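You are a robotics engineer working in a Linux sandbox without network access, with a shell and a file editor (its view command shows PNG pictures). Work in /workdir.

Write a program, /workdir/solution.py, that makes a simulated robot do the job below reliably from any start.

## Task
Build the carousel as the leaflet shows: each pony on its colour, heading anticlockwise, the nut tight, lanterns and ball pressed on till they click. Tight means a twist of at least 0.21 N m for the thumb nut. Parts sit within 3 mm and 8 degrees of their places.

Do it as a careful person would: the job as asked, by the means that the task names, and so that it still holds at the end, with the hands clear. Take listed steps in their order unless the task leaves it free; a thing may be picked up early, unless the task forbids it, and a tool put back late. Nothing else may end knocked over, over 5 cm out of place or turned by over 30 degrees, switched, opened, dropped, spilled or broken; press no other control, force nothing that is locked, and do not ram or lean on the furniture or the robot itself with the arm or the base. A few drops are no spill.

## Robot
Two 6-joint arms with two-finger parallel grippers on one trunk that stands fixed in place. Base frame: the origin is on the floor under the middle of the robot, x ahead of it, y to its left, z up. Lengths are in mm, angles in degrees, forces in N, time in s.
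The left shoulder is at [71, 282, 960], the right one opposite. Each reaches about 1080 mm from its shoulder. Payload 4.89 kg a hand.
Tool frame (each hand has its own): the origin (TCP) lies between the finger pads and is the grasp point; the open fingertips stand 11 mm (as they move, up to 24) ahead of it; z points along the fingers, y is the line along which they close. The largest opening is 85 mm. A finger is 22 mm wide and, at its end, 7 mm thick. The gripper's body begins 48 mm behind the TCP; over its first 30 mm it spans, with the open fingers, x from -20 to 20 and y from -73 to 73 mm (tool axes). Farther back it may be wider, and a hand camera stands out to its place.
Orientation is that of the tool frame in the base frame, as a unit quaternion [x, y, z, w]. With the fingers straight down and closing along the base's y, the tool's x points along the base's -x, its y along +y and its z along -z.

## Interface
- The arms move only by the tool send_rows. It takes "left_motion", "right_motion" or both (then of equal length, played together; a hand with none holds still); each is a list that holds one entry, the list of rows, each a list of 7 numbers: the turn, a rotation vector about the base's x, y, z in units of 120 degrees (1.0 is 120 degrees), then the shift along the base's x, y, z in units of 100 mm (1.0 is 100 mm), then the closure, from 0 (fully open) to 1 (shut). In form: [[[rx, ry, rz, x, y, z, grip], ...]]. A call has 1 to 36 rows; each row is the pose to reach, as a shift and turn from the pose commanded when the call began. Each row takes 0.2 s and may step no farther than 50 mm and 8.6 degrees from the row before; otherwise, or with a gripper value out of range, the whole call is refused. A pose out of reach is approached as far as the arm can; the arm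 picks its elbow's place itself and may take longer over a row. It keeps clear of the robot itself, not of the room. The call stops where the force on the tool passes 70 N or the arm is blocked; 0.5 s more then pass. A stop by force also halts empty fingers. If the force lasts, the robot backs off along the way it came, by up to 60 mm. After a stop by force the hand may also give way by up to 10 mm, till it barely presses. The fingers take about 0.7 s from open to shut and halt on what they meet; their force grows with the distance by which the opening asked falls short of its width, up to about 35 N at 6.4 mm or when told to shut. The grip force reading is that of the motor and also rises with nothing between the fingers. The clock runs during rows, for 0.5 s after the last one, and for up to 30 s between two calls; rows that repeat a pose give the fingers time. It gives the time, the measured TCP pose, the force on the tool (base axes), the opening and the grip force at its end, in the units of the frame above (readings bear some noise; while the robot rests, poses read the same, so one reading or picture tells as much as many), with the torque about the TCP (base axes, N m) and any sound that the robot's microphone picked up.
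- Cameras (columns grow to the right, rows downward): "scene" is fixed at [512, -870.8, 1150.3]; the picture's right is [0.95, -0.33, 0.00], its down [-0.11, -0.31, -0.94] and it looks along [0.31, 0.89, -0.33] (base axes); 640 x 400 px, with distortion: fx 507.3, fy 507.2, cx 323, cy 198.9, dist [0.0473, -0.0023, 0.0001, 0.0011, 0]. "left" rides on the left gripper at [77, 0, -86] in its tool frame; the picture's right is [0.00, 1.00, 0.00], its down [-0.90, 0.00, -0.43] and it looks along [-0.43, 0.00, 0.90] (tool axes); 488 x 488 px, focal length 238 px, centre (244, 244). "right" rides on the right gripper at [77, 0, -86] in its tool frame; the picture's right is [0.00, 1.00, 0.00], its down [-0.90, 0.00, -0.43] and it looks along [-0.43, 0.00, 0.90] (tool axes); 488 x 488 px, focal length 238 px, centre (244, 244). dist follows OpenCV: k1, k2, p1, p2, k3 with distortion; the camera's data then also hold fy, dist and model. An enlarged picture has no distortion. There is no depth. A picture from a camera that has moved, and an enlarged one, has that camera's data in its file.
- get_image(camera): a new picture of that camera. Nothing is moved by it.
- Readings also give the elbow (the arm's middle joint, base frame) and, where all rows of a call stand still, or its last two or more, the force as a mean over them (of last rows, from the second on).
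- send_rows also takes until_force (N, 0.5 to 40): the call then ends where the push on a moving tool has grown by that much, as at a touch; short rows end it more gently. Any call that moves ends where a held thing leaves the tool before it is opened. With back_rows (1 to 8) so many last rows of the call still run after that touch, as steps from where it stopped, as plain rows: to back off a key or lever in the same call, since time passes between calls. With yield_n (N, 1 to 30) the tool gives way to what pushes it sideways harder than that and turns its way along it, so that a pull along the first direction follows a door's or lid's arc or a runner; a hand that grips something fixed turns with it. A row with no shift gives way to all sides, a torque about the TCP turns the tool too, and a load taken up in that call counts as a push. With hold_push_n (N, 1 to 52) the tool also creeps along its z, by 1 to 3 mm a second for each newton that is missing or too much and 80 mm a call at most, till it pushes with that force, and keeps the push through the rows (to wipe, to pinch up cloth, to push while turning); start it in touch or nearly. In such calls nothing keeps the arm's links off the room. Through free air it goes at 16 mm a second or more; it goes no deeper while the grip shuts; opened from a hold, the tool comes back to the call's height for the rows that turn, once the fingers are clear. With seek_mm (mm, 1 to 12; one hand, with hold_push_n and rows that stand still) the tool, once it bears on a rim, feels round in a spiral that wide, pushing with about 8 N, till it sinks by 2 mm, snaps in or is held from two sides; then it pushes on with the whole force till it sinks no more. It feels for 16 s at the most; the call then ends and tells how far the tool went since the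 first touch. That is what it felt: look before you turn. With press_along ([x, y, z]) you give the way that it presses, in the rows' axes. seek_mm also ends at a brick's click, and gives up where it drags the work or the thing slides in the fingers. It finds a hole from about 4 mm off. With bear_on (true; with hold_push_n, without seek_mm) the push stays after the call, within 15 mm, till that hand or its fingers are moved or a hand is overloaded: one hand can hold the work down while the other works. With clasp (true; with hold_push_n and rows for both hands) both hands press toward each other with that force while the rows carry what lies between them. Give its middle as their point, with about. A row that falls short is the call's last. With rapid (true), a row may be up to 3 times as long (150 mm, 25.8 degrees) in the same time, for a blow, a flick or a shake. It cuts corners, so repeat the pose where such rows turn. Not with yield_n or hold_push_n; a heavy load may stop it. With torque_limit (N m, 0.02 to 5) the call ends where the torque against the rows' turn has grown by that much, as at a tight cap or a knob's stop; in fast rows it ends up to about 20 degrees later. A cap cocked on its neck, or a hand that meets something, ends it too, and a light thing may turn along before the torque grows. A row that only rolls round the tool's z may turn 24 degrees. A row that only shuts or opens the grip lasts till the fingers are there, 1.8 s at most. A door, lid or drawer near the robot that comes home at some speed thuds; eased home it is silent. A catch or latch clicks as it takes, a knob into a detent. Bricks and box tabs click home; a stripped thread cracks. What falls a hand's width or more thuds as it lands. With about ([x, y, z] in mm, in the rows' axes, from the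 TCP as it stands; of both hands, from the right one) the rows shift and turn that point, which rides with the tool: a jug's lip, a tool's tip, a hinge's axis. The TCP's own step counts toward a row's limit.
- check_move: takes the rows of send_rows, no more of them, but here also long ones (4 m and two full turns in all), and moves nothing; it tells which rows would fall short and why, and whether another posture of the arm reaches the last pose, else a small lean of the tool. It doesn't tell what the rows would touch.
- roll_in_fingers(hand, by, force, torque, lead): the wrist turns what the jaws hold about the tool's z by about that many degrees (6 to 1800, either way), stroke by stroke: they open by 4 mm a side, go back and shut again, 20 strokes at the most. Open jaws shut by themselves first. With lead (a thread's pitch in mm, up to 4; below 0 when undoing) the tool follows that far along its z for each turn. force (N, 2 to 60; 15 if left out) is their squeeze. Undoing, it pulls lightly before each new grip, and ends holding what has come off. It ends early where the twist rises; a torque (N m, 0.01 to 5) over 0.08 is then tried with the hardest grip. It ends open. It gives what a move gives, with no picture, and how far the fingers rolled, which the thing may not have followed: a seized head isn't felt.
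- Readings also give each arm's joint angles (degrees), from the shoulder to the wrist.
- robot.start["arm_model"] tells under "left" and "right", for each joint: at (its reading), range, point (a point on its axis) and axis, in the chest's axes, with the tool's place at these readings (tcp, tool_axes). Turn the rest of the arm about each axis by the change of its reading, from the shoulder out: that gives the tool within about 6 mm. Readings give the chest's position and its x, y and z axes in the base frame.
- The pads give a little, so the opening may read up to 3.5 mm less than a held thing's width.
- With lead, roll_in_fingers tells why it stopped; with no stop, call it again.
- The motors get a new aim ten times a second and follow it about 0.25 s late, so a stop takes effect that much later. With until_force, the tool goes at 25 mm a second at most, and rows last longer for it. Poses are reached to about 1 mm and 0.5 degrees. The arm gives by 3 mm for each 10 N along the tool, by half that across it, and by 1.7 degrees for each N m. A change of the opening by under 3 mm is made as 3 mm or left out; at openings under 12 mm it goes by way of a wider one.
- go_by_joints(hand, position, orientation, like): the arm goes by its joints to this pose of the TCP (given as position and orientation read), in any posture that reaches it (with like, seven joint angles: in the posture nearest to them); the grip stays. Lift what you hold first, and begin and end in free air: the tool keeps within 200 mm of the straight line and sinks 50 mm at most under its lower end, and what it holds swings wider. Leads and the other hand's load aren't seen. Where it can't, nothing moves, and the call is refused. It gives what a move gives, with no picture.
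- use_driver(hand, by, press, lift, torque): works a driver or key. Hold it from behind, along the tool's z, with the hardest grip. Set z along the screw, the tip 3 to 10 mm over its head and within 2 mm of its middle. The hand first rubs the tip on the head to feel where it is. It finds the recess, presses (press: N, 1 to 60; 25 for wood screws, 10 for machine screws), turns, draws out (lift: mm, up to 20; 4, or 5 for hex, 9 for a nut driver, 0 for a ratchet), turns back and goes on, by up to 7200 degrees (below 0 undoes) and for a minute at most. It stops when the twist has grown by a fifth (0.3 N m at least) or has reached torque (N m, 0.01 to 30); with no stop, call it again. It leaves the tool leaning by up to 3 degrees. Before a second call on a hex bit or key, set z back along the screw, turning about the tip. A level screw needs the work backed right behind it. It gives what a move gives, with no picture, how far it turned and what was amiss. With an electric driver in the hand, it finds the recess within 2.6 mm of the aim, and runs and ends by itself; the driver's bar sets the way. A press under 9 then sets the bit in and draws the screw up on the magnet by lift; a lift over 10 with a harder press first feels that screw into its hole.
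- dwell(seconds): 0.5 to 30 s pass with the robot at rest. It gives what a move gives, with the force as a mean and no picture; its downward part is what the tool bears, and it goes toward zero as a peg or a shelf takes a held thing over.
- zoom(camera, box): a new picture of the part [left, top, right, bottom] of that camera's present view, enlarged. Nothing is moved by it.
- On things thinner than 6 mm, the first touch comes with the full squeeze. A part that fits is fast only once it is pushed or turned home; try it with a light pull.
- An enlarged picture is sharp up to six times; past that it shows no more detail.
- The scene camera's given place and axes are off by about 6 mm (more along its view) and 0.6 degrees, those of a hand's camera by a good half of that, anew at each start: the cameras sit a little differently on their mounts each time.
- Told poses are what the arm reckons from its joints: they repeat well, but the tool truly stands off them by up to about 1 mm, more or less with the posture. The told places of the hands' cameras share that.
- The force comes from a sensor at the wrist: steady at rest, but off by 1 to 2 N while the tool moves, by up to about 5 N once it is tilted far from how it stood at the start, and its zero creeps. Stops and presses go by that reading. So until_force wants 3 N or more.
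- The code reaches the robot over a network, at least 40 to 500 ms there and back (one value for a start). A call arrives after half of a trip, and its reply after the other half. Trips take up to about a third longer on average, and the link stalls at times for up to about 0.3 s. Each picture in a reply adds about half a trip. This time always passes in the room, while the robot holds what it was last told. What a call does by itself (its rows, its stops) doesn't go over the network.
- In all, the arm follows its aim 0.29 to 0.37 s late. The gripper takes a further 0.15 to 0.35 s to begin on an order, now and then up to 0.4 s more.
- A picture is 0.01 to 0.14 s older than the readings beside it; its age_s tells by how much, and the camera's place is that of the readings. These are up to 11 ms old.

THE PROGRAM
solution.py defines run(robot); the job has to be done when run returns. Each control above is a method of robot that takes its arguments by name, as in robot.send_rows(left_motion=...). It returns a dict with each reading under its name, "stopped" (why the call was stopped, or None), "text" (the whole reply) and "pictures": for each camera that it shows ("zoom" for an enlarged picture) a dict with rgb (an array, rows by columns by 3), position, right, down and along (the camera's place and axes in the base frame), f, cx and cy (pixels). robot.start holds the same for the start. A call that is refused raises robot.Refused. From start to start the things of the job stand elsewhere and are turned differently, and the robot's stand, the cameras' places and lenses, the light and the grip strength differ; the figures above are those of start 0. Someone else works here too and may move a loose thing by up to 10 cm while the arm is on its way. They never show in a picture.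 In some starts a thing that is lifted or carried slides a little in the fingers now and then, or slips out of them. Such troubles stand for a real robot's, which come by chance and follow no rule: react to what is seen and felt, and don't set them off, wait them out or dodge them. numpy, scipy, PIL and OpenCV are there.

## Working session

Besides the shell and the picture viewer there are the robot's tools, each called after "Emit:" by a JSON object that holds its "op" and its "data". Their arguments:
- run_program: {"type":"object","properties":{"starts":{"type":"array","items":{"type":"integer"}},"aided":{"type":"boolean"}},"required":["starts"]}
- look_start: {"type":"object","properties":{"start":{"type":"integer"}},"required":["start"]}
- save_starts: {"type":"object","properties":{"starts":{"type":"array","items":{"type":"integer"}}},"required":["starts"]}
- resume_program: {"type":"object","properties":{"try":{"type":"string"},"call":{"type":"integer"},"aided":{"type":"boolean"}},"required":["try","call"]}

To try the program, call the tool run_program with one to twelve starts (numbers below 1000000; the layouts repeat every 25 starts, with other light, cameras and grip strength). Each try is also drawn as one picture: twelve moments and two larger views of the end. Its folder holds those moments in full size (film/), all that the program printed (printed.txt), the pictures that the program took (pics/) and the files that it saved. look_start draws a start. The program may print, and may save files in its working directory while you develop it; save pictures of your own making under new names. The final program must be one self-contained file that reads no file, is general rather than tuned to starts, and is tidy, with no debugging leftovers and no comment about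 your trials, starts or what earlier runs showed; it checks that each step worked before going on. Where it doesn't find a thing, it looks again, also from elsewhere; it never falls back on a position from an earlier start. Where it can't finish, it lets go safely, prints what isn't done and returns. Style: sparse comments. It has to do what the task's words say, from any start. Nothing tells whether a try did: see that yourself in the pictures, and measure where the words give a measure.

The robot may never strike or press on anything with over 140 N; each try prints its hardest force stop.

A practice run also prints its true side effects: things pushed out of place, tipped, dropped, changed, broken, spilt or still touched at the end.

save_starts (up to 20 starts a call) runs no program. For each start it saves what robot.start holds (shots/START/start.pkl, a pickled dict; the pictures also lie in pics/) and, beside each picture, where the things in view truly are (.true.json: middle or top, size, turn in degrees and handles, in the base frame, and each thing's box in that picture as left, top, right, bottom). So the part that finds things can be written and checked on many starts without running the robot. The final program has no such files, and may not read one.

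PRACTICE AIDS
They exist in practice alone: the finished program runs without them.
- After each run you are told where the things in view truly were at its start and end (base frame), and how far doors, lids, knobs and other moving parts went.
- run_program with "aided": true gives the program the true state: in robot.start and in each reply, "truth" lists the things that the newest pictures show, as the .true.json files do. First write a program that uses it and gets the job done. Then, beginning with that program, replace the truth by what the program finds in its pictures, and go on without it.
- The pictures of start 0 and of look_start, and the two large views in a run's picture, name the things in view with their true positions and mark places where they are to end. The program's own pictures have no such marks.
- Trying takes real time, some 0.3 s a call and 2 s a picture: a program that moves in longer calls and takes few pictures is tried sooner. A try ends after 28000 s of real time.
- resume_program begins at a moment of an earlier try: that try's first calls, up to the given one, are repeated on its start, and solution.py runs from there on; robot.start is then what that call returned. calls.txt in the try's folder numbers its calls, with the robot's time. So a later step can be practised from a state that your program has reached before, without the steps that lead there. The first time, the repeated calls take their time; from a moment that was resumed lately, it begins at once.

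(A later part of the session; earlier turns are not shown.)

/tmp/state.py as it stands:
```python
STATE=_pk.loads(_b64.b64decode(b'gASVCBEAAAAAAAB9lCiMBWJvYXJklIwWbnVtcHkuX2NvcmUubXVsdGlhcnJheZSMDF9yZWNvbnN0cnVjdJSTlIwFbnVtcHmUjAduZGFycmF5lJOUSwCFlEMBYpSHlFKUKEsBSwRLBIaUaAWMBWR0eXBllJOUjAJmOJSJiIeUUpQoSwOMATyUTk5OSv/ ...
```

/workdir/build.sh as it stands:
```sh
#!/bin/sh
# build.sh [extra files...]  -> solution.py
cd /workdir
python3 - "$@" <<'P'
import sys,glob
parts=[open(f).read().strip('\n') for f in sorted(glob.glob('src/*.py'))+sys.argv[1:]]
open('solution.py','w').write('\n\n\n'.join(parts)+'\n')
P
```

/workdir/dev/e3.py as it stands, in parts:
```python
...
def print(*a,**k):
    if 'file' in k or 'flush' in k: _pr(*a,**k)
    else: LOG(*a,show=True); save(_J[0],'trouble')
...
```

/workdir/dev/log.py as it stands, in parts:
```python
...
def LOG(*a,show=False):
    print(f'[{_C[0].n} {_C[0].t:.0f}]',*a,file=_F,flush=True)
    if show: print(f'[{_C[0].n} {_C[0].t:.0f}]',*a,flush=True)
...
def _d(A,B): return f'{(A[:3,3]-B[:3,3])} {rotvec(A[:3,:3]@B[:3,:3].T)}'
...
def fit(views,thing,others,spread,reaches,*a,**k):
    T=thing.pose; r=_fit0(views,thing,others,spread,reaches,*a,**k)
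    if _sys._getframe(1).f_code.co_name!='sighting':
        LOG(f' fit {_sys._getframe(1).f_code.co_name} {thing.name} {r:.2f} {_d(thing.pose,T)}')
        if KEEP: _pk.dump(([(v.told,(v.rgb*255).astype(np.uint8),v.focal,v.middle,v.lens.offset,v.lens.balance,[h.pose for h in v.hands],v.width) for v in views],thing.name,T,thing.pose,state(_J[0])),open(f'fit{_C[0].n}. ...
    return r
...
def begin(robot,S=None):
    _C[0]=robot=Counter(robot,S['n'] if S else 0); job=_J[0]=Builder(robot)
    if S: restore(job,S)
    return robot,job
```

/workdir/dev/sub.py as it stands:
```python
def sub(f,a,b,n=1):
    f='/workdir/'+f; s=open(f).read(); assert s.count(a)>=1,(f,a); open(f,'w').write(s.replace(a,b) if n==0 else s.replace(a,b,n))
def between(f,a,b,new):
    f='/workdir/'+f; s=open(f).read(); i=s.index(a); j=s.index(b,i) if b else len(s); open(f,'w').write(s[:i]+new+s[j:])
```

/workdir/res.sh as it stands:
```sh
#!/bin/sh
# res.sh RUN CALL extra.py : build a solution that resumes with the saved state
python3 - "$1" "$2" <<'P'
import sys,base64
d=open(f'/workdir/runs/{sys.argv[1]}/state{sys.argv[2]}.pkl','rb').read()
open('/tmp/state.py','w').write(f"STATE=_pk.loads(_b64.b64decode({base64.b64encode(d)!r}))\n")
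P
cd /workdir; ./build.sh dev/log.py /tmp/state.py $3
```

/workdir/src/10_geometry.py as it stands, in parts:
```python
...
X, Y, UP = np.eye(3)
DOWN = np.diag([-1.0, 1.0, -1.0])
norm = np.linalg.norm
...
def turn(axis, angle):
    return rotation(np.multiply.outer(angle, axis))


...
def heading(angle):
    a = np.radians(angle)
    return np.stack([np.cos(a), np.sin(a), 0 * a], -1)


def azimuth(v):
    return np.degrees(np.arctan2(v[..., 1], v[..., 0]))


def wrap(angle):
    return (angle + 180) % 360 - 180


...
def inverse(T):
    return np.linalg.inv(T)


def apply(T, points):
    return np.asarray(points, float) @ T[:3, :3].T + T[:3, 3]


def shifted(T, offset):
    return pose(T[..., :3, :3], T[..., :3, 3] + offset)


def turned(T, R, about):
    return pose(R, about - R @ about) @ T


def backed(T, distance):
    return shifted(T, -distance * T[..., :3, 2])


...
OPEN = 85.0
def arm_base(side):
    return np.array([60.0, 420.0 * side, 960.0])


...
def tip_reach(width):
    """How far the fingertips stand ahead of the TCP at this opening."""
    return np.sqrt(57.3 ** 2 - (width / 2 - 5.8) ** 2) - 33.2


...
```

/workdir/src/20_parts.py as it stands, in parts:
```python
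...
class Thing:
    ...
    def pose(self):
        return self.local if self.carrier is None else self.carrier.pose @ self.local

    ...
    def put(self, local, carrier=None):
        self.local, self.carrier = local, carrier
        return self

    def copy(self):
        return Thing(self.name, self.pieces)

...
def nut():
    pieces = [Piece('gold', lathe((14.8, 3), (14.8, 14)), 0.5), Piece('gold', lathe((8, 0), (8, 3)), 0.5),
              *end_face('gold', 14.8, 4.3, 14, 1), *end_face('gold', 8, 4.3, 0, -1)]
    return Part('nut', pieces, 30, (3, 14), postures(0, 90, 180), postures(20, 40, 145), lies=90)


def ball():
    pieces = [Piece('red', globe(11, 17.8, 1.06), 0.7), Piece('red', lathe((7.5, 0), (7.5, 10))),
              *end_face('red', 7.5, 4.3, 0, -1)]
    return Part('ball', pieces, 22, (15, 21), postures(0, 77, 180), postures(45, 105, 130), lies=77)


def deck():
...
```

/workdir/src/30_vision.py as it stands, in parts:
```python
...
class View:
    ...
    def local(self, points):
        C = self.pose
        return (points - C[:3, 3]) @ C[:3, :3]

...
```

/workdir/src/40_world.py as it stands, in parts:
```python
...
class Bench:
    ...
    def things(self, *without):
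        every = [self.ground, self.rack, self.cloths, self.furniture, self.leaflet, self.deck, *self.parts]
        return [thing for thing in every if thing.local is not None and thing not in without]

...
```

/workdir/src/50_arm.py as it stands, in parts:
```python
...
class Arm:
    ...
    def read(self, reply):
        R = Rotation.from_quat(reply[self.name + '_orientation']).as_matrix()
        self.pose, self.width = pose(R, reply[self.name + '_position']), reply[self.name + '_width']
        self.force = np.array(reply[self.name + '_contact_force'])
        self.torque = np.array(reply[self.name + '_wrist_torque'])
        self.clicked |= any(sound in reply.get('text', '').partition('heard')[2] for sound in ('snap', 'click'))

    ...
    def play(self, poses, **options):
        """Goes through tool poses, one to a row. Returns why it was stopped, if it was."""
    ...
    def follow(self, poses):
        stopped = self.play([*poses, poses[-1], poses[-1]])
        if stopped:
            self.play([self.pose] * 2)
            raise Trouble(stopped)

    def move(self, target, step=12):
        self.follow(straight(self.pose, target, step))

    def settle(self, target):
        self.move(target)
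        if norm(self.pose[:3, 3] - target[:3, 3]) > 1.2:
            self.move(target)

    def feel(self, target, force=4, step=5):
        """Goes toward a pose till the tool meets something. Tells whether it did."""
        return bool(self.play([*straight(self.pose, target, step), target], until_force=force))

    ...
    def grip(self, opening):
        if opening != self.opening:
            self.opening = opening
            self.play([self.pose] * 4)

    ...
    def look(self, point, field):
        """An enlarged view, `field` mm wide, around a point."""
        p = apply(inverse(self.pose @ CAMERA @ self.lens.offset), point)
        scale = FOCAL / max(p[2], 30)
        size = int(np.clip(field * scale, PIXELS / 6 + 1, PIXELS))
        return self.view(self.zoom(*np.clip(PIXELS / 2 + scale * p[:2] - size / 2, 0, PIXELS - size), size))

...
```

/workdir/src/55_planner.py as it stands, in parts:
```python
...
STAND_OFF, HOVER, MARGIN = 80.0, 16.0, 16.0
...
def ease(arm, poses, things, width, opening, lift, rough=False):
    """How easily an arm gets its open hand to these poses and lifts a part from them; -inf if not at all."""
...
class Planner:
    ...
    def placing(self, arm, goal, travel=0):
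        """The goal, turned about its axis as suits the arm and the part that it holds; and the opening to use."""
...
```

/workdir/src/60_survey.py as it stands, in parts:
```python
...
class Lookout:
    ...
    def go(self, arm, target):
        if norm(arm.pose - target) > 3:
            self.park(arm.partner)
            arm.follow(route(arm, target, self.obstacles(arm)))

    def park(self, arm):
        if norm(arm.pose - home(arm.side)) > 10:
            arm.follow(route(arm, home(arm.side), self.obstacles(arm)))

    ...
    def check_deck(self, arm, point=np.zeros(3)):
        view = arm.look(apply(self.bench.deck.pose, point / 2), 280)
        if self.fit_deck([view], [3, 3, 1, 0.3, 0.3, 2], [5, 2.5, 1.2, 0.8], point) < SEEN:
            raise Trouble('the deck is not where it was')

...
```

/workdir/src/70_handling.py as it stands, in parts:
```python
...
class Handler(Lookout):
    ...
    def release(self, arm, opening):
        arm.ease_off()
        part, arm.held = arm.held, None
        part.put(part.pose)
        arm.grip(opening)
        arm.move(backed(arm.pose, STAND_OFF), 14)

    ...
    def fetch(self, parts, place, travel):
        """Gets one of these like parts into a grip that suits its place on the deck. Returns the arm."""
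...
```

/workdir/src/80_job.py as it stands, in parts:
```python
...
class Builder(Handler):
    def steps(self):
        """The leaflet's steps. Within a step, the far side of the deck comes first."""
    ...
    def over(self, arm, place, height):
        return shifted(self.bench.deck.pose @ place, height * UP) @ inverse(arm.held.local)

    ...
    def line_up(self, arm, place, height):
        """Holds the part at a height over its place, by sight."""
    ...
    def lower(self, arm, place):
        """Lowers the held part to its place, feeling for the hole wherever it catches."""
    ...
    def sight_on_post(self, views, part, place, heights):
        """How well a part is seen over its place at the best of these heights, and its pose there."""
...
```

```bash
cd /workdir && cat > dev/e5.py <<'E'
def strokes(job,nut,lean):
    middle=apply(nut.pose,np.mean(nut.band)*UP); best=[]
    for arm in job.arms:
      for l in lean,-lean:
        R=turn(UP,-np.arange(0,720,4.0))@turn(Y,float(l))@DOWN
        poses=backed(pose(R,middle),tip_reach(nut.width)-7)
        fine=np.isfinite(ease(arm,poses,job.bench.things(nut),nut.width,nut.width+12,0))
        runs=[list(g) for k,g in itertools.groupby(range(len(fine)),lambda i:fine[i]) if k]
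        if runs: best.append((arm,shifted(poses[max(runs,key=len)],-middle)))
    return max(best,key=lambda b:len(b[1]))
def run(robot):
    robot,job=begin(robot,STATE); b=job.bench; nut=b.nut
    step,last=list(job.steps())[-2:]
    arm=job.fetch(step.parts,step.place,step.travel)
    goal,opening=job.planner.placing(arm,b.deck.pose@step.place,step.travel)
    place=inverse(b.deck.pose)@goal
    job.line_up(arm,place,step.travel+HOVER)
    arm.settle(job.over(arm,place,step.travel+4))
    place=shifted(place,6*UP); job.lower(arm,place); job.release(arm,opening); nut.put(place,b.deck)
    arm,S=strokes(job,nut,20); LOG('stroke',arm.name,len(S),show=True); S=S[len(S)//2-14:len(S)//2+14]
    mid=lambda: apply(nut.pose,np.mean(nut.band)*UP)
    def see():
        job.check_deck(arm,170*UP)
        v=arm.look(nut.middle,70); n=nut.copy().put(nut.pose); s=fit([v],n,b.things(nut),[.5,.5,2,.5,.5,.5],[3,1.5,1]); d=n.pose[:3,3]-nut.pose[:3,3]
        nut.put(shifted(nut.local,d[2]*UP),b.deck); return f'nut {s:.2f} {d[:2]} {nut.local[2,3]:.1f} deck {b.deck.pose[:2,3]} {azimuth(b.deck.pose[:3,0]):.1f}'
    arm.grip(42); job.go(arm,backed(shifted(S[0],mid()),60))
    for k in range(30):
        if k==0: see()
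        arm.settle(shifted(S[0],mid())); s=see(); t0=arm.torque.copy(); f0=arm.force.copy()
        arm.grip(0); f1=arm.force-f0
        way=shifted(S,mid()-np.linspace(1,1.4,len(S))[:,None]*UP)
        st=arm.play([*way,way[-1]],torque_limit=0.12)
        LOG(k,s,'f',f1,arm.force-f0,'tq',round((arm.torque-t0)[2],3),(st or '')[:40],show=True)
        if st and (arm.torque-t0)[2]>0.06 or st and nut.local[2,3]<168: break
        arm.grip(42); arm.follow(shifted(S[::-2],mid()))
    out=[]; a0=azimuth(arm.pose[:3,1])
    for k in range(40):
        T=turned(arm.pose,turn(UP,-1.5),mid()); arm.play([T,T,T]); tq=(arm.torque-t0+np.cross(arm.pose[:3,3]-mid(),arm.force-f0)/1000)[2]
        out.append(f'{wrap(a0-azimuth(arm.pose[:3,1])):.1f}:{tq:.2f}')
        if abs(tq)>0.9: break
    LOG(*out,show=True); arm.grip(42); LOG(see(),show=True); arm.move(backed(arm.pose,80))
    step=last
    arm=job.fetch(step.parts,step.place,step.travel)
    goal,opening=job.planner.placing(arm,b.deck.pose@step.place,step.travel)
    place=inverse(b.deck.pose)@goal
    job.line_up(arm,place,step.travel+HOVER)
    arm.settle(job.over(arm,place,step.travel+4)); job.lower(arm,place); job.release(arm,opening); ball=b.ball.put(place,b.deck)
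    R=turn(UP,np.arange(0,360,15.))@turn(Y,16.)@DOWN; P=backed(pose(R,apply(ball.pose,17.8*UP)),11.5+tip_reach(0))
    m=ease(arm,P,b.things(ball),0,0,30); P=P[m.argmax()]
    arm.grip(0); job.go(arm,shifted(P,15*UP)); arm.feel(shifted(P,-5*UP),4,1); arm.clicked=False; arm.look(ball.middle,70)
    for k in range(10):
        LOG('push',arm.pose[:3,3]-P[:3,3],arm.force,arm.clicked,show=True)
        if arm.clicked or arm.force[2]>48: break
        arm.play([shifted(arm.pose,-2*UP)]*3)
    arm.move(shifted(arm.pose,30*UP)); arm.grip(OPEN)
    LOG(job.sight_on_post([arm.look(b.ball.middle,70)],b.ball,place,[0])[1][:3,3],show=True)
    job.park(arm)
E
./res.sh 019_start110 592 dev/e5.py; python3 - <<'P'
import json,glob,numpy as np
for n in range(25):
    T=[t for f in glob.glob(f'/workdir/shots/{n}/**/*.true.json',recursive=True) for t in json.load(open(f))['things']]
    d=[t for t in T if 'deck' in t['name']][0]; c=np.array(d['centre'][:2]); print(n,c,round(min(np.hypot(c[0]-60,c[1]-s*420) for s in(1,-1))),end=' | ')
P
ls runs/019_start104
```

```text
0 [860. -10.] 899 | 1 [810.  40.] 841 | 2 [814.  41.] 844 | 3 [810. -60.] 832 | 4 [860. -10.] 899 | 5 [810. -60.] 832 | 6 [810. -60.] 832 | 7 [818. 137.] 809 | 8 [810.  40.] 841 | 9 [766. -25.] 809 | 10 [810.  40.] 841 | 11 [810. -10.] 855 | 12 [810.  40.] 841 | 13 [810. -60.] 832 | 14 [810. -60.] 832 | 15 [810. -10.] 855 | 16 [810. -60.] 832 | 17 [810. -10.] 855 | 18 [815. -56.] 838 | 19 [875. -14.] 911 | 20 [810.  40.] 841 | 21 [810. -60.] 832 | 22 [860. -10.] 899 | 23 [860.  40.] 886 | 24 [810. -10.] 855 | calls.txt
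film
film.png
fit10.pkl
fit100.pkl
fit102.pkl
fit103.pkl
fit115.pkl
fit117.pkl
fit123.pkl
fit125.pkl
fit126.pkl
fit13.pkl
fit137.pkl
fit139.pkl
fit145.pkl
fit15.pkl
fit183.pkl
fit189.pkl
fit191.pkl
fit192.pkl
fit201.pkl
fit206.pkl
fit212.pkl
fit215.pkl
fit216.pkl
fit221.pkl
fit225.pkl
fit231.pkl
fit234.pkl
fit235.pkl
fit240.pkl
fit243.pkl
fit249.pkl
fit252.pkl
fit253.pkl
fit258.pkl
fit260.pkl
fit266.pkl
fit270.pkl
fit271.pkl
fit277.pkl
fit281.pkl
fit287.pkl
fit290.pkl
fit297.pkl
fit303.pkl
fit306.pkl
fit307.pkl
fit313.pkl
fit318.pkl
fit324.pkl
fit328.pkl
fit329.pkl
fit33.pkl
fit334.pkl
fit337.pkl
fit343.pkl
fit346.pkl
fit35.pkl
fit354.pkl
fit360.pkl
fit363.pkl
fit364.pkl
fit370.pkl
fit374.pkl
fit38.pkl
fit380.pkl
fit383.pkl
fit384.pkl
fit391.pkl
fit393.pkl
fit399.pkl
fit407.pkl
fit41.pkl
fit478.pkl
fit547.pkl
fit616.pkl
fit685.pkl
fit71.pkl
fit77.pkl
fit8.pkl
fit80.pkl
fit81.pkl
fit91.pkl
fit94.pkl
log.txt
pics
printed.txt
solution.py
state115.pkl
state137.pkl
state139.pkl
state201.pkl
state221.pkl
state240.pkl
state258.pkl
state277.pkl
state313.pkl
state334.pkl
state370.pkl
state391.pkl
state401.pkl
state472.pkl
state541.pkl
state610.pkl
state67.pkl
state679.pkl
state748.pkl
state91.pkl
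```

Emit:
{"op": "resume_program", "data": {"try": "019_start110", "call": 592}}

```text
start 110: the program crashed; ended at 1250 s after 31 calls; force stops 0; side effects: none; picture: runs/022_start110/film.png
truly, at the start (base frame, mm): carousel deck middle [810.0, 40.0, 861.0], turned -90.0 degrees; pink pony middle [830.0, 330.0, 803.0], turned -90.0 degrees; blue pony middle [895.0, 425.0, 803.0], turned -90.0 degrees; yellow pony middle [830.0, 235.0, 803.0], turned -90.0 degrees; green pony middle [895.0, 235.0, 803.0], turned -90.0 degrees; orange pony middle [830.0, 425.0, 803.0], turned -90.0 degrees; purple pony middle [895.0, 330.0, 803.0], turned -90.0 degrees; teal column drum middle [643.0, -17.0, 765.0], turned 30.0 degrees; white column drum middle [600.0, -78.0, 754.0], turned -61.0 degrees; purple column drum middle [898.0, -103.0, 765.0], turned -23.0 degrees; orange column drum middle [809.0, -108.0, 765.0], turned 21.0 degrees; striped canopy middle [861.0, -326.0, 774.0], turned -131.0 degrees; canopy collar middle [623.0, -293.0, 745.0], turned 30.0 degrees; toy lantern middle [814.0, 486.0, 748.0], turned -33.0 degrees; toy lantern middle [961.0, 368.0, 748.0], turned -3.0 degrees; toy lantern middle [788.0, 240.0, 759.0], turned 146.0 degrees
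truly, at the end (base frame, mm): carousel deck middle [809.0, 40.0, 861.0], turned -91.0 degrees; pink pony middle [743.0, 41.0, 829.0], turned -90.0 degrees; blue pony middle [775.0, -16.0, 829.0], turned -30.0 degrees; yellow pony middle [841.0, -17.0, 829.0], turned 29.0 degrees; green pony middle [875.0, 40.0, 829.0], turned 89.0 degrees; orange pony middle [842.0, 98.0, 829.0], turned 149.0 degrees; purple pony middle [777.0, 98.0, 829.0], turned -151.0 degrees; teal column drum middle [809.0, 40.0, 791.0], turned 32.0 degrees; white column drum middle [809.0, 41.0, 819.0], turned -44.0 degrees; purple column drum middle [809.0, 40.0, 847.0], turned -7.0 degrees; striped canopy middle [810.0, 40.0, 912.0], turned -106.0 degrees; canopy collar middle [809.0, 41.0, 940.0], turned 19.0 degrees; toy lantern middle [731.0, 87.0, 794.0], turned -44.0 degrees; toy lantern middle [887.0, -6.0, 794.0], turned -126.0 degrees; toy lantern middle [888.0, 85.0, 794.0], turned 131.0 degrees; toy lantern middle [810.0, 131.0, 794.0], turned 177.0 degrees
[611 1229] stroke left 46
[621 1248] 0 nut 0.77 [0.  0.2] 174.8 deck [809.8  42. ] -0.7 f [ 2.  -2.7  0.3] [ 1.1 -2.3 -0.8] tq -0.02 stopped in row 4 (left hand): the torque
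Traceback (most recent call last):
  File "solution.py", line 1776, in run
    arm.grip(42); arm.follow(shifted(S[::-2],mid()))
                  ~~~~~~~~~~^^^^^^^^^^^^^^^^^^^^^^^^
  File "solution.py", line 901, in follow
    stopped = self.play([*poses, poses[-1], poses[-1]])
  File "solution.py", line 1709, in g
    r=f(s,*a,**k)
  File "solution.py", line 891, in play
    reply = self.robot.send_rows(**{self.name + '_motion': [rows.tolist()]}, **options)
  File "solution.py", line 1683, in g
    s.n+=1; r=f(**kw); s.t=r.get('t',s.t)
              ~^^^^^^
Refused: row 1 steps farther than a row can; nothing moved
```

```bash
cd /workdir && grep -a '^\[62[01]' runs/022_start110/log.txt | cut -c1-330; python3 - <<'P'
exec(open('/workdir/dev/sub.py').read())
between('dev/e5.py',"        st=arm.play([*way","    out=[]","""        i=0; ev=[]; tight=False
        while i<len(way)-1:
            st=arm.play([*way[i+1:],way[-1]],torque_limit=0.2)
            i=max(i+1,int(np.argmin(norm(way[:,:3,1]-arm.pose[:3,1],axis=1)))) if st else len(way)-1
            tq=(arm.torque-t0+np.cross(arm.pose[:3,3]-mid(),arm.force-f0)/1000)[2]
            ev.append(f'{i}:{tq:.2f}{arm.force-f0}')
            if st and tq>0.12: tight=True; break
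        LOG(k,s,'f',f1,*ev,show=True)
        if tight: break
        arm.grip(42); arm.follow(shifted(S[::-2],mid()))
""")
P
./res.sh 019_start110 592 dev/e5.py
```

```text
[620 1246]   l play 4  at [804.9  38.3 975.2] err [ 0.2 -0.9  0.4] f [ 1.7 -3.2  0.6] w 29.5 
[621 1248]   l play 29 {'torque_limit': 0.12} at [804.9  38.7 975.2] err [-4.  -8.8  1.1] f [ 0.8 -2.8 -0.5] w 29.5 stopped in row 4 (left hand): the torque grew by the amount asked; the commanded pose is n
[621 1248] 0 nut 0.77 [0.  0.2] 174.8 deck [809.8  42. ] -0.7 f [ 2.  -2.7  0.3] [ 1.1 -2.3 -0.8] tq -0.02 stopped in row 4 (left hand): the torque
```

Emit:
{"op": "resume_program", "data": {"try": "019_start110", "call": 592}}

```text
start 110: the program ran to its end; ended at 1539 s after 172 calls; force stops 0; side effects: none; picture: runs/023_start110/film.png
truly, at the start (base frame, mm): carousel deck middle [810.0, 40.0, 861.0], turned -90.0 degrees; pink pony middle [830.0, 330.0, 803.0], turned -90.0 degrees; blue pony middle [895.0, 425.0, 803.0], turned -90.0 degrees; yellow pony middle [830.0, 235.0, 803.0], turned -90.0 degrees; green pony middle [895.0, 235.0, 803.0], turned -90.0 degrees; orange pony middle [830.0, 425.0, 803.0], turned -90.0 degrees; purple pony middle [895.0, 330.0, 803.0], turned -90.0 degrees; teal column drum middle [643.0, -17.0, 765.0], turned 30.0 degrees; white column drum middle [600.0, -78.0, 754.0], turned -61.0 degrees; purple column drum middle [898.0, -103.0, 765.0], turned -23.0 degrees; orange column drum middle [809.0, -108.0, 765.0], turned 21.0 degrees; striped canopy middle [861.0, -326.0, 774.0], turned -131.0 degrees; canopy collar middle [623.0, -293.0, 745.0], turned 30.0 degrees; toy lantern middle [814.0, 486.0, 748.0], turned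 -33.0 degrees; toy lantern middle [961.0, 368.0, 748.0], turned -3.0 degrees; toy lantern middle [788.0, 240.0, 759.0], turned 146.0 degrees
truly, at the end (base frame, mm): carousel deck middle [803.0, 51.0, 861.0], turned -96.0 degrees; pink pony middle [737.0, 57.0, 829.0], turned -95.0 degrees; blue pony middle [764.0, -3.0, 829.0], turned -36.0 degrees; yellow pony middle [830.0, -10.0, 829.0], turned 24.0 degrees; green pony middle [868.0, 44.0, 829.0], turned 84.0 degrees; orange pony middle [841.0, 104.0, 829.0], turned 144.0 degrees; purple pony middle [776.0, 111.0, 829.0], turned -156.0 degrees; teal column drum middle [803.0, 50.0, 791.0], turned 26.0 degrees; white column drum middle [803.0, 51.0, 819.0], turned -49.0 degrees; purple column drum middle [803.0, 50.0, 847.0], turned -12.0 degrees; striped canopy middle [803.0, 51.0, 912.0], turned -111.0 degrees; canopy collar middle [803.0, 51.0, 940.0], turned 14.0 degrees; toy lantern middle [793.0, -40.0, 794.0], turned -131.0 degrees; toy lantern middle [729.0, 104.0, 794.0], turned -50.0 degrees; toy lantern middle [876.0, -3.0, 794.0], turned -131.0 degrees; toy lantern middle [886.0, 88.0, 794.0], turned 126.0 degrees
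[610 1229] stroke left 46
[621 1256] 0 nut 0.77 [-0.   0.3] 174.7 deck [810.1  41.9] -0.7 f [ 0.9 -2.2  0.2] 27:0.17[-4.5 -8.3  1.2]
[629 1275] 1 nut 0.70 [-0.1  0.3] 174.4 deck [809.8  42.6] -0.8 f [ 0.8 -2.   0.4] 27:0.11[-1.4 -9.3  3.7]
[637 1294] 2 nut 0.78 [0.1 0.2] 173.8 deck [809.8  43.1] -0.8 f [-0.1 -1.4  0.2] 27:0.15[-4.2 -7.5  1.5]
[645 1314] 3 nut 0.70 [0.  0.2] 173.5 deck [809.5  43.6] -1.0 f [ 1.1 -2.7  0. ] 27:0.18[-5.9 -7.7  3.5]
[653 1333] 4 nut 0.60 [0.  0.2] 173.1 deck [809.   44.6] -1.5 f [-0.1 -0.2  0.5] 27:0.19[ -1.6 -10.5   4. ]
[661 1353] 5 nut 0.78 [0.  0.3] 172.9 deck [808.6  45. ] -1.5 f [ 1.  -2.  -0.3] 18:0.10[-2.3 -2.7  1.6] 27:0.11[-3.4 -8.8  3.7]
[669 1373] 6 nut 0.73 [-0.1  0.2] 172.1 deck [808.2  45.7] -1.7 f [ 0.3 -1.8  0.3] 27:0.16[-8.3 -4.7  4.9]
[677 1393] 7 nut 0.78 [-0.   0.4] 172.4 deck [806.9  47.9] -3.0 f [-3.4  3.9  0.4] 27:0.16[-4.3 -6.4  3. ]
[684 1410] 8 nut 0.69 [0.1 0.2] 171.6 deck [806.6  48. ] -3.0 f [-0.2 -0.6  0.1] 16:0.20[-2.5 -4.1  0.3]
[724 1462] 1.6:0.19 2.7:0.20 4.3:0.22 6.1:0.23 7.3:0.25 9.0:0.23 10.5:0.24 11.9:0.22 13.7:0.20 15.0:0.24 16.5:0.23 18.0:0.22 19.5:0.20 21.2:0.23 22.6:0.23 23.7:0.21 25.2:0.18 26.7:0.22 28.4:0.19 29.7:0.20 31.4:0.16 32.9:0.20 34.4:0.22 36.0:0.20 37.3:0.20 39.0:0.22 40.3:0.18 42.0:0.16 43.5:0.13 44.9:0.17 46.4:0.17 47.8:0.18 49.5:0.18 51.0:0.17 52.7:0.15 54.0:0.12 55.5:0.15 56.9:0.15 58.5:0.12 60.0:0.13
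[727 1465] nut 0.78 [-0.5 -0.2] 171.5 deck [803.6  49.7] -6.1
[751 1518] push [ 0.1 -0.  -0.4] [-0.8  0.9  2. ] False
[752 1519] push [ 0.1 -0.1 -0.6] [-0.8  0.9  4.2] False
[753 1521] push [ 0.2 -0.1 -0.8] [-0.9  1.2  7.4] False
[754 1522] push [ 0.4 -0.2 -0.9] [-1.   1.  10.9] False
[755 1523] push [ 0.5 -0.  -1. ] [-1.7  0.2 13.7] False
[756 1525] push [ 0.7 -0.3 -1.1] [-2.2  0.5 15.1] False
[757 1526] push [ 0.3 -0.  -1.3] [-1.8 -0.6 18.5] False
[758 1527] push [ 0.5 -0.3 -1.4] [-2.   0.2 21.6] False
[759 1529] push [ 0.1 -0.3 -1.6] [-2.6 -1.1 25.2] True
[762 1533] [803.2  50.4 962.2]
```

```bash
cd /workdir
cat > dev/e6.py <<'E'
def run(robot):
    robot,job=begin(robot,STATE); b=job.bench; nut=b.nut
    step,last=list(job.steps())[-2:]
    arm=job.fetch(step.parts,step.place,step.travel)
    goal,opening=job.planner.placing(arm,b.deck.pose@step.place,step.travel)
    place=inverse(b.deck.pose)@goal
    job.line_up(arm,place,step.travel+HOVER)
    arm.settle(job.over(arm,place,step.travel+4))
    place=shifted(place,6*UP); job.lower(arm,place); job.release(arm,opening); nut.put(place,b.deck)
    mid=lambda: apply(nut.pose,np.mean(nut.band)*UP)
    def see():
        job.check_deck(arm,170*UP)
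        v=arm.look(nut.middle,70); n=nut.copy().put(nut.pose); s=fit([v],n,b.things(nut),[.5,.5,2,.5,.5,.5],[3,1.5,1]); d=n.pose[:3,3]-nut.pose[:3,3]
        nut.put(shifted(nut.local,d[2]*UP),b.deck); return f'nut {s:.2f} {d[:2]} {nut.local[2,3]:.1f} deck {b.deck.pose[:2,3]} {azimuth(b.deck.pose[:3,0]):.1f}'
    tw=azimuth(mid()-arm_base(arm.side))
    at=lambda lean: backed(pose(turn(heading(tw-90),lean)@turn(UP,tw)@DOWN,mid()),tip_reach(30)-8)
    arm.grip(44); job.go(arm,backed(at(12.),50)); see()
    for k in range(6):
        arm.settle(at(12.)); s=see(); arm.settle(at(12.))
        r=robot.roll_in_fingers(hand=arm.name,by=720,force=20,torque=0.3,lead=1.25); arm.read(r)
        LOG(s,r['stopped'],r['text'].split('chest axes')[1][60:].replace('\n',' '),arm.force,_d(arm.pose,at(12.)),show=True)
        if r['stopped']: break
    LOG(see(),show=True)
    arm.move(backed(arm.pose,30)); arm.move(backed(at(0.),30)); arm.settle(at(0.)); LOG(see(),show=True); arm.settle(at(0.)); t0=arm.torque.copy(); f0=arm.force.copy(); arm.grip(0)
    out=[]; a0=azimuth(arm.pose[:3,1])
    for k in range(45):
        T=arm.pose@pose(turn(UP,1.5 if k<25 else 3)); arm.play([T,T,T]); tq=(arm.torque-t0)[2]
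        out.append(f'{wrap(a0-azimuth(arm.pose[:3,1])):.1f}:{tq:.2f}/{norm(arm.force-f0):.0f}')
        if abs(tq)>1.2: break
    LOG(*out,show=True); arm.grip(44); LOG(see(),show=True); arm.move(backed(arm.pose,80))
E
./res.sh 019_start110 592 dev/e6.py
```

```text
(no output)
```

Emit:
{"op": "resume_program", "data": {"try": "019_start110", "call": 592}}

```text
start 110: the program crashed; ended at 1491 s after 95 calls; force stops 0; side effects: none; picture: runs/024_start110/film.png
truly, at the start (base frame, mm): carousel deck middle [810.0, 40.0, 861.0], turned -90.0 degrees; pink pony middle [830.0, 330.0, 803.0], turned -90.0 degrees; blue pony middle [895.0, 425.0, 803.0], turned -90.0 degrees; yellow pony middle [830.0, 235.0, 803.0], turned -90.0 degrees; green pony middle [895.0, 235.0, 803.0], turned -90.0 degrees; orange pony middle [830.0, 425.0, 803.0], turned -90.0 degrees; purple pony middle [895.0, 330.0, 803.0], turned -90.0 degrees; teal column drum middle [643.0, -17.0, 765.0], turned 30.0 degrees; white column drum middle [600.0, -78.0, 754.0], turned -61.0 degrees; purple column drum middle [898.0, -103.0, 765.0], turned -23.0 degrees; orange column drum middle [809.0, -108.0, 765.0], turned 21.0 degrees; striped canopy middle [861.0, -326.0, 774.0], turned -131.0 degrees; canopy collar middle [623.0, -293.0, 745.0], turned 30.0 degrees; toy lantern middle [814.0, 486.0, 748.0], turned -33.0 degrees; toy lantern middle [961.0, 368.0, 748.0], turned -3.0 degrees; toy lantern middle [788.0, 240.0, 759.0], turned 146.0 degrees
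truly, at the end (base frame, mm): carousel deck middle [808.0, 45.0, 861.0], turned -100.0 degrees; pink pony middle [743.0, 56.0, 829.0], turned -99.0 degrees; blue pony middle [766.0, -6.0, 829.0], turned -40.0 degrees; yellow pony middle [831.0, -17.0, 829.0], turned 20.0 degrees; green pony middle [873.0, 34.0, 829.0], turned 80.0 degrees; orange pony middle [850.0, 96.0, 829.0], turned 140.0 degrees; purple pony middle [786.0, 107.0, 829.0], turned -160.0 degrees; teal column drum middle [808.0, 44.0, 791.0], turned 22.0 degrees; white column drum middle [808.0, 45.0, 819.0], turned -53.0 degrees; purple column drum middle [808.0, 44.0, 847.0], turned -16.0 degrees; striped canopy middle [809.0, 45.0, 912.0], turned -115.0 degrees; canopy collar middle [809.0, 45.0, 940.0], turned -8.0 degrees; toy lantern middle [738.0, 103.0, 794.0], turned -54.0 degrees; toy lantern middle [894.0, 76.0, 794.0], turned 122.0 degrees; toy lantern middle [824.0, 135.0, 794.0], turned 167.0 degrees; toy lantern middle [723.0, 14.0, 794.0], turned 130.0 degrees
[618 1290] nut 0.48 [0.1 0.3] 174.1 deck [809.6  40.7] -0.8 None s rolled: 720.0 strokes: 6 [1.3 1.2 0.8] [-0.5 -0.3 -3.3] [-0.1  0.1  0.3]
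[623 1348] nut 0.41 [0.1 0.2] 171.5 deck [809.5  40.7] -0.8 None s rolled: 720.0 strokes: 6 [0.1 1.4 1. ] [-0.5 -0.2 -3.7] [-0.3 -0.8  0.2]
[628 1413] nut 0.40 [0.  0.2] 169.2 deck [809.6  40.4] -0.9 the twist at the wrist rose to the torque asked for s rolled: 700.0 strokes: 7 stopped: the twist at the wrist rose to the torque asked for [0.  1.2 0.8] [-0.8 -0.  -4.8] [-0.9 -0.5  1.5]
[630 1413] nut 0.49 [0.  0.3] 166.6 deck [809.6  40.4] -0.9
[635 1421] nut 0.48 [-0.1  0.2] 166.6 deck [809.7  40.5] -0.9
[682 1485] 0.8:0.37/0 2.5:0.39/1 4.0:0.36/1 5.3:0.37/0 6.7:0.42/1 8.5:0.45/1 10.1:0.35/1 11.5:0.30/1 13.0:0.31/1 14.6:0.29/0 16.2:0.27/1 17.9:0.30/0 19.2:0.27/0 20.8:0.28/0 22.0:0.22/0 23.9:0.16/1 25.0:0.18/3 27.0:0.18/3 28.1:0.15/3 29.9:0.09/2 31.3:0.10/1 32.9:0.09/1 34.4:0.04/2 36.0:0.03/1 37.6:0.01/4 40.6:-0.03/4 43.4:0.19/3 45.8:0.32/2 49.0:0.35/2 52.3:0.30/3 55.1:0.29/2 58.4:0.25/1 61.1:0.24/3 64.6:0.16/3 67.4:0.17/3 70.3:0.12/3 73.6:0.07/3 76.6:-0.04/3 79.3:0.01/3 82.3:0.19/1 84.9:0.31/2 88.1:0.42/2 91.0:0.42/1 94.2:0.25/3 96.8:0.31/2
[685 1488] nut 0.75 [-0.4  0.1] 166.8 deck [808.9  44.7] -10.4
Traceback (most recent call last):
  File "solution.py", line 1771, in run
    LOG(*out,show=True); arm.grip(44); LOG(see(),show=True); arm.move(backed(arm.pose,80))
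                                                             ~~~~~~~~^^^^^^^^^^^^^^^^^^^^^
  File "solution.py", line 907, in move
    self.follow(straight(self.pose, target, step))
    ~~~~~~~~~~~^^^^^^^^^^^^^^^^^^^^^^^^^^^^^^^^^^^
  File "solution.py", line 904, in follow
    raise Trouble(stopped)
<run_path>.Trouble: the right arm fell short
```

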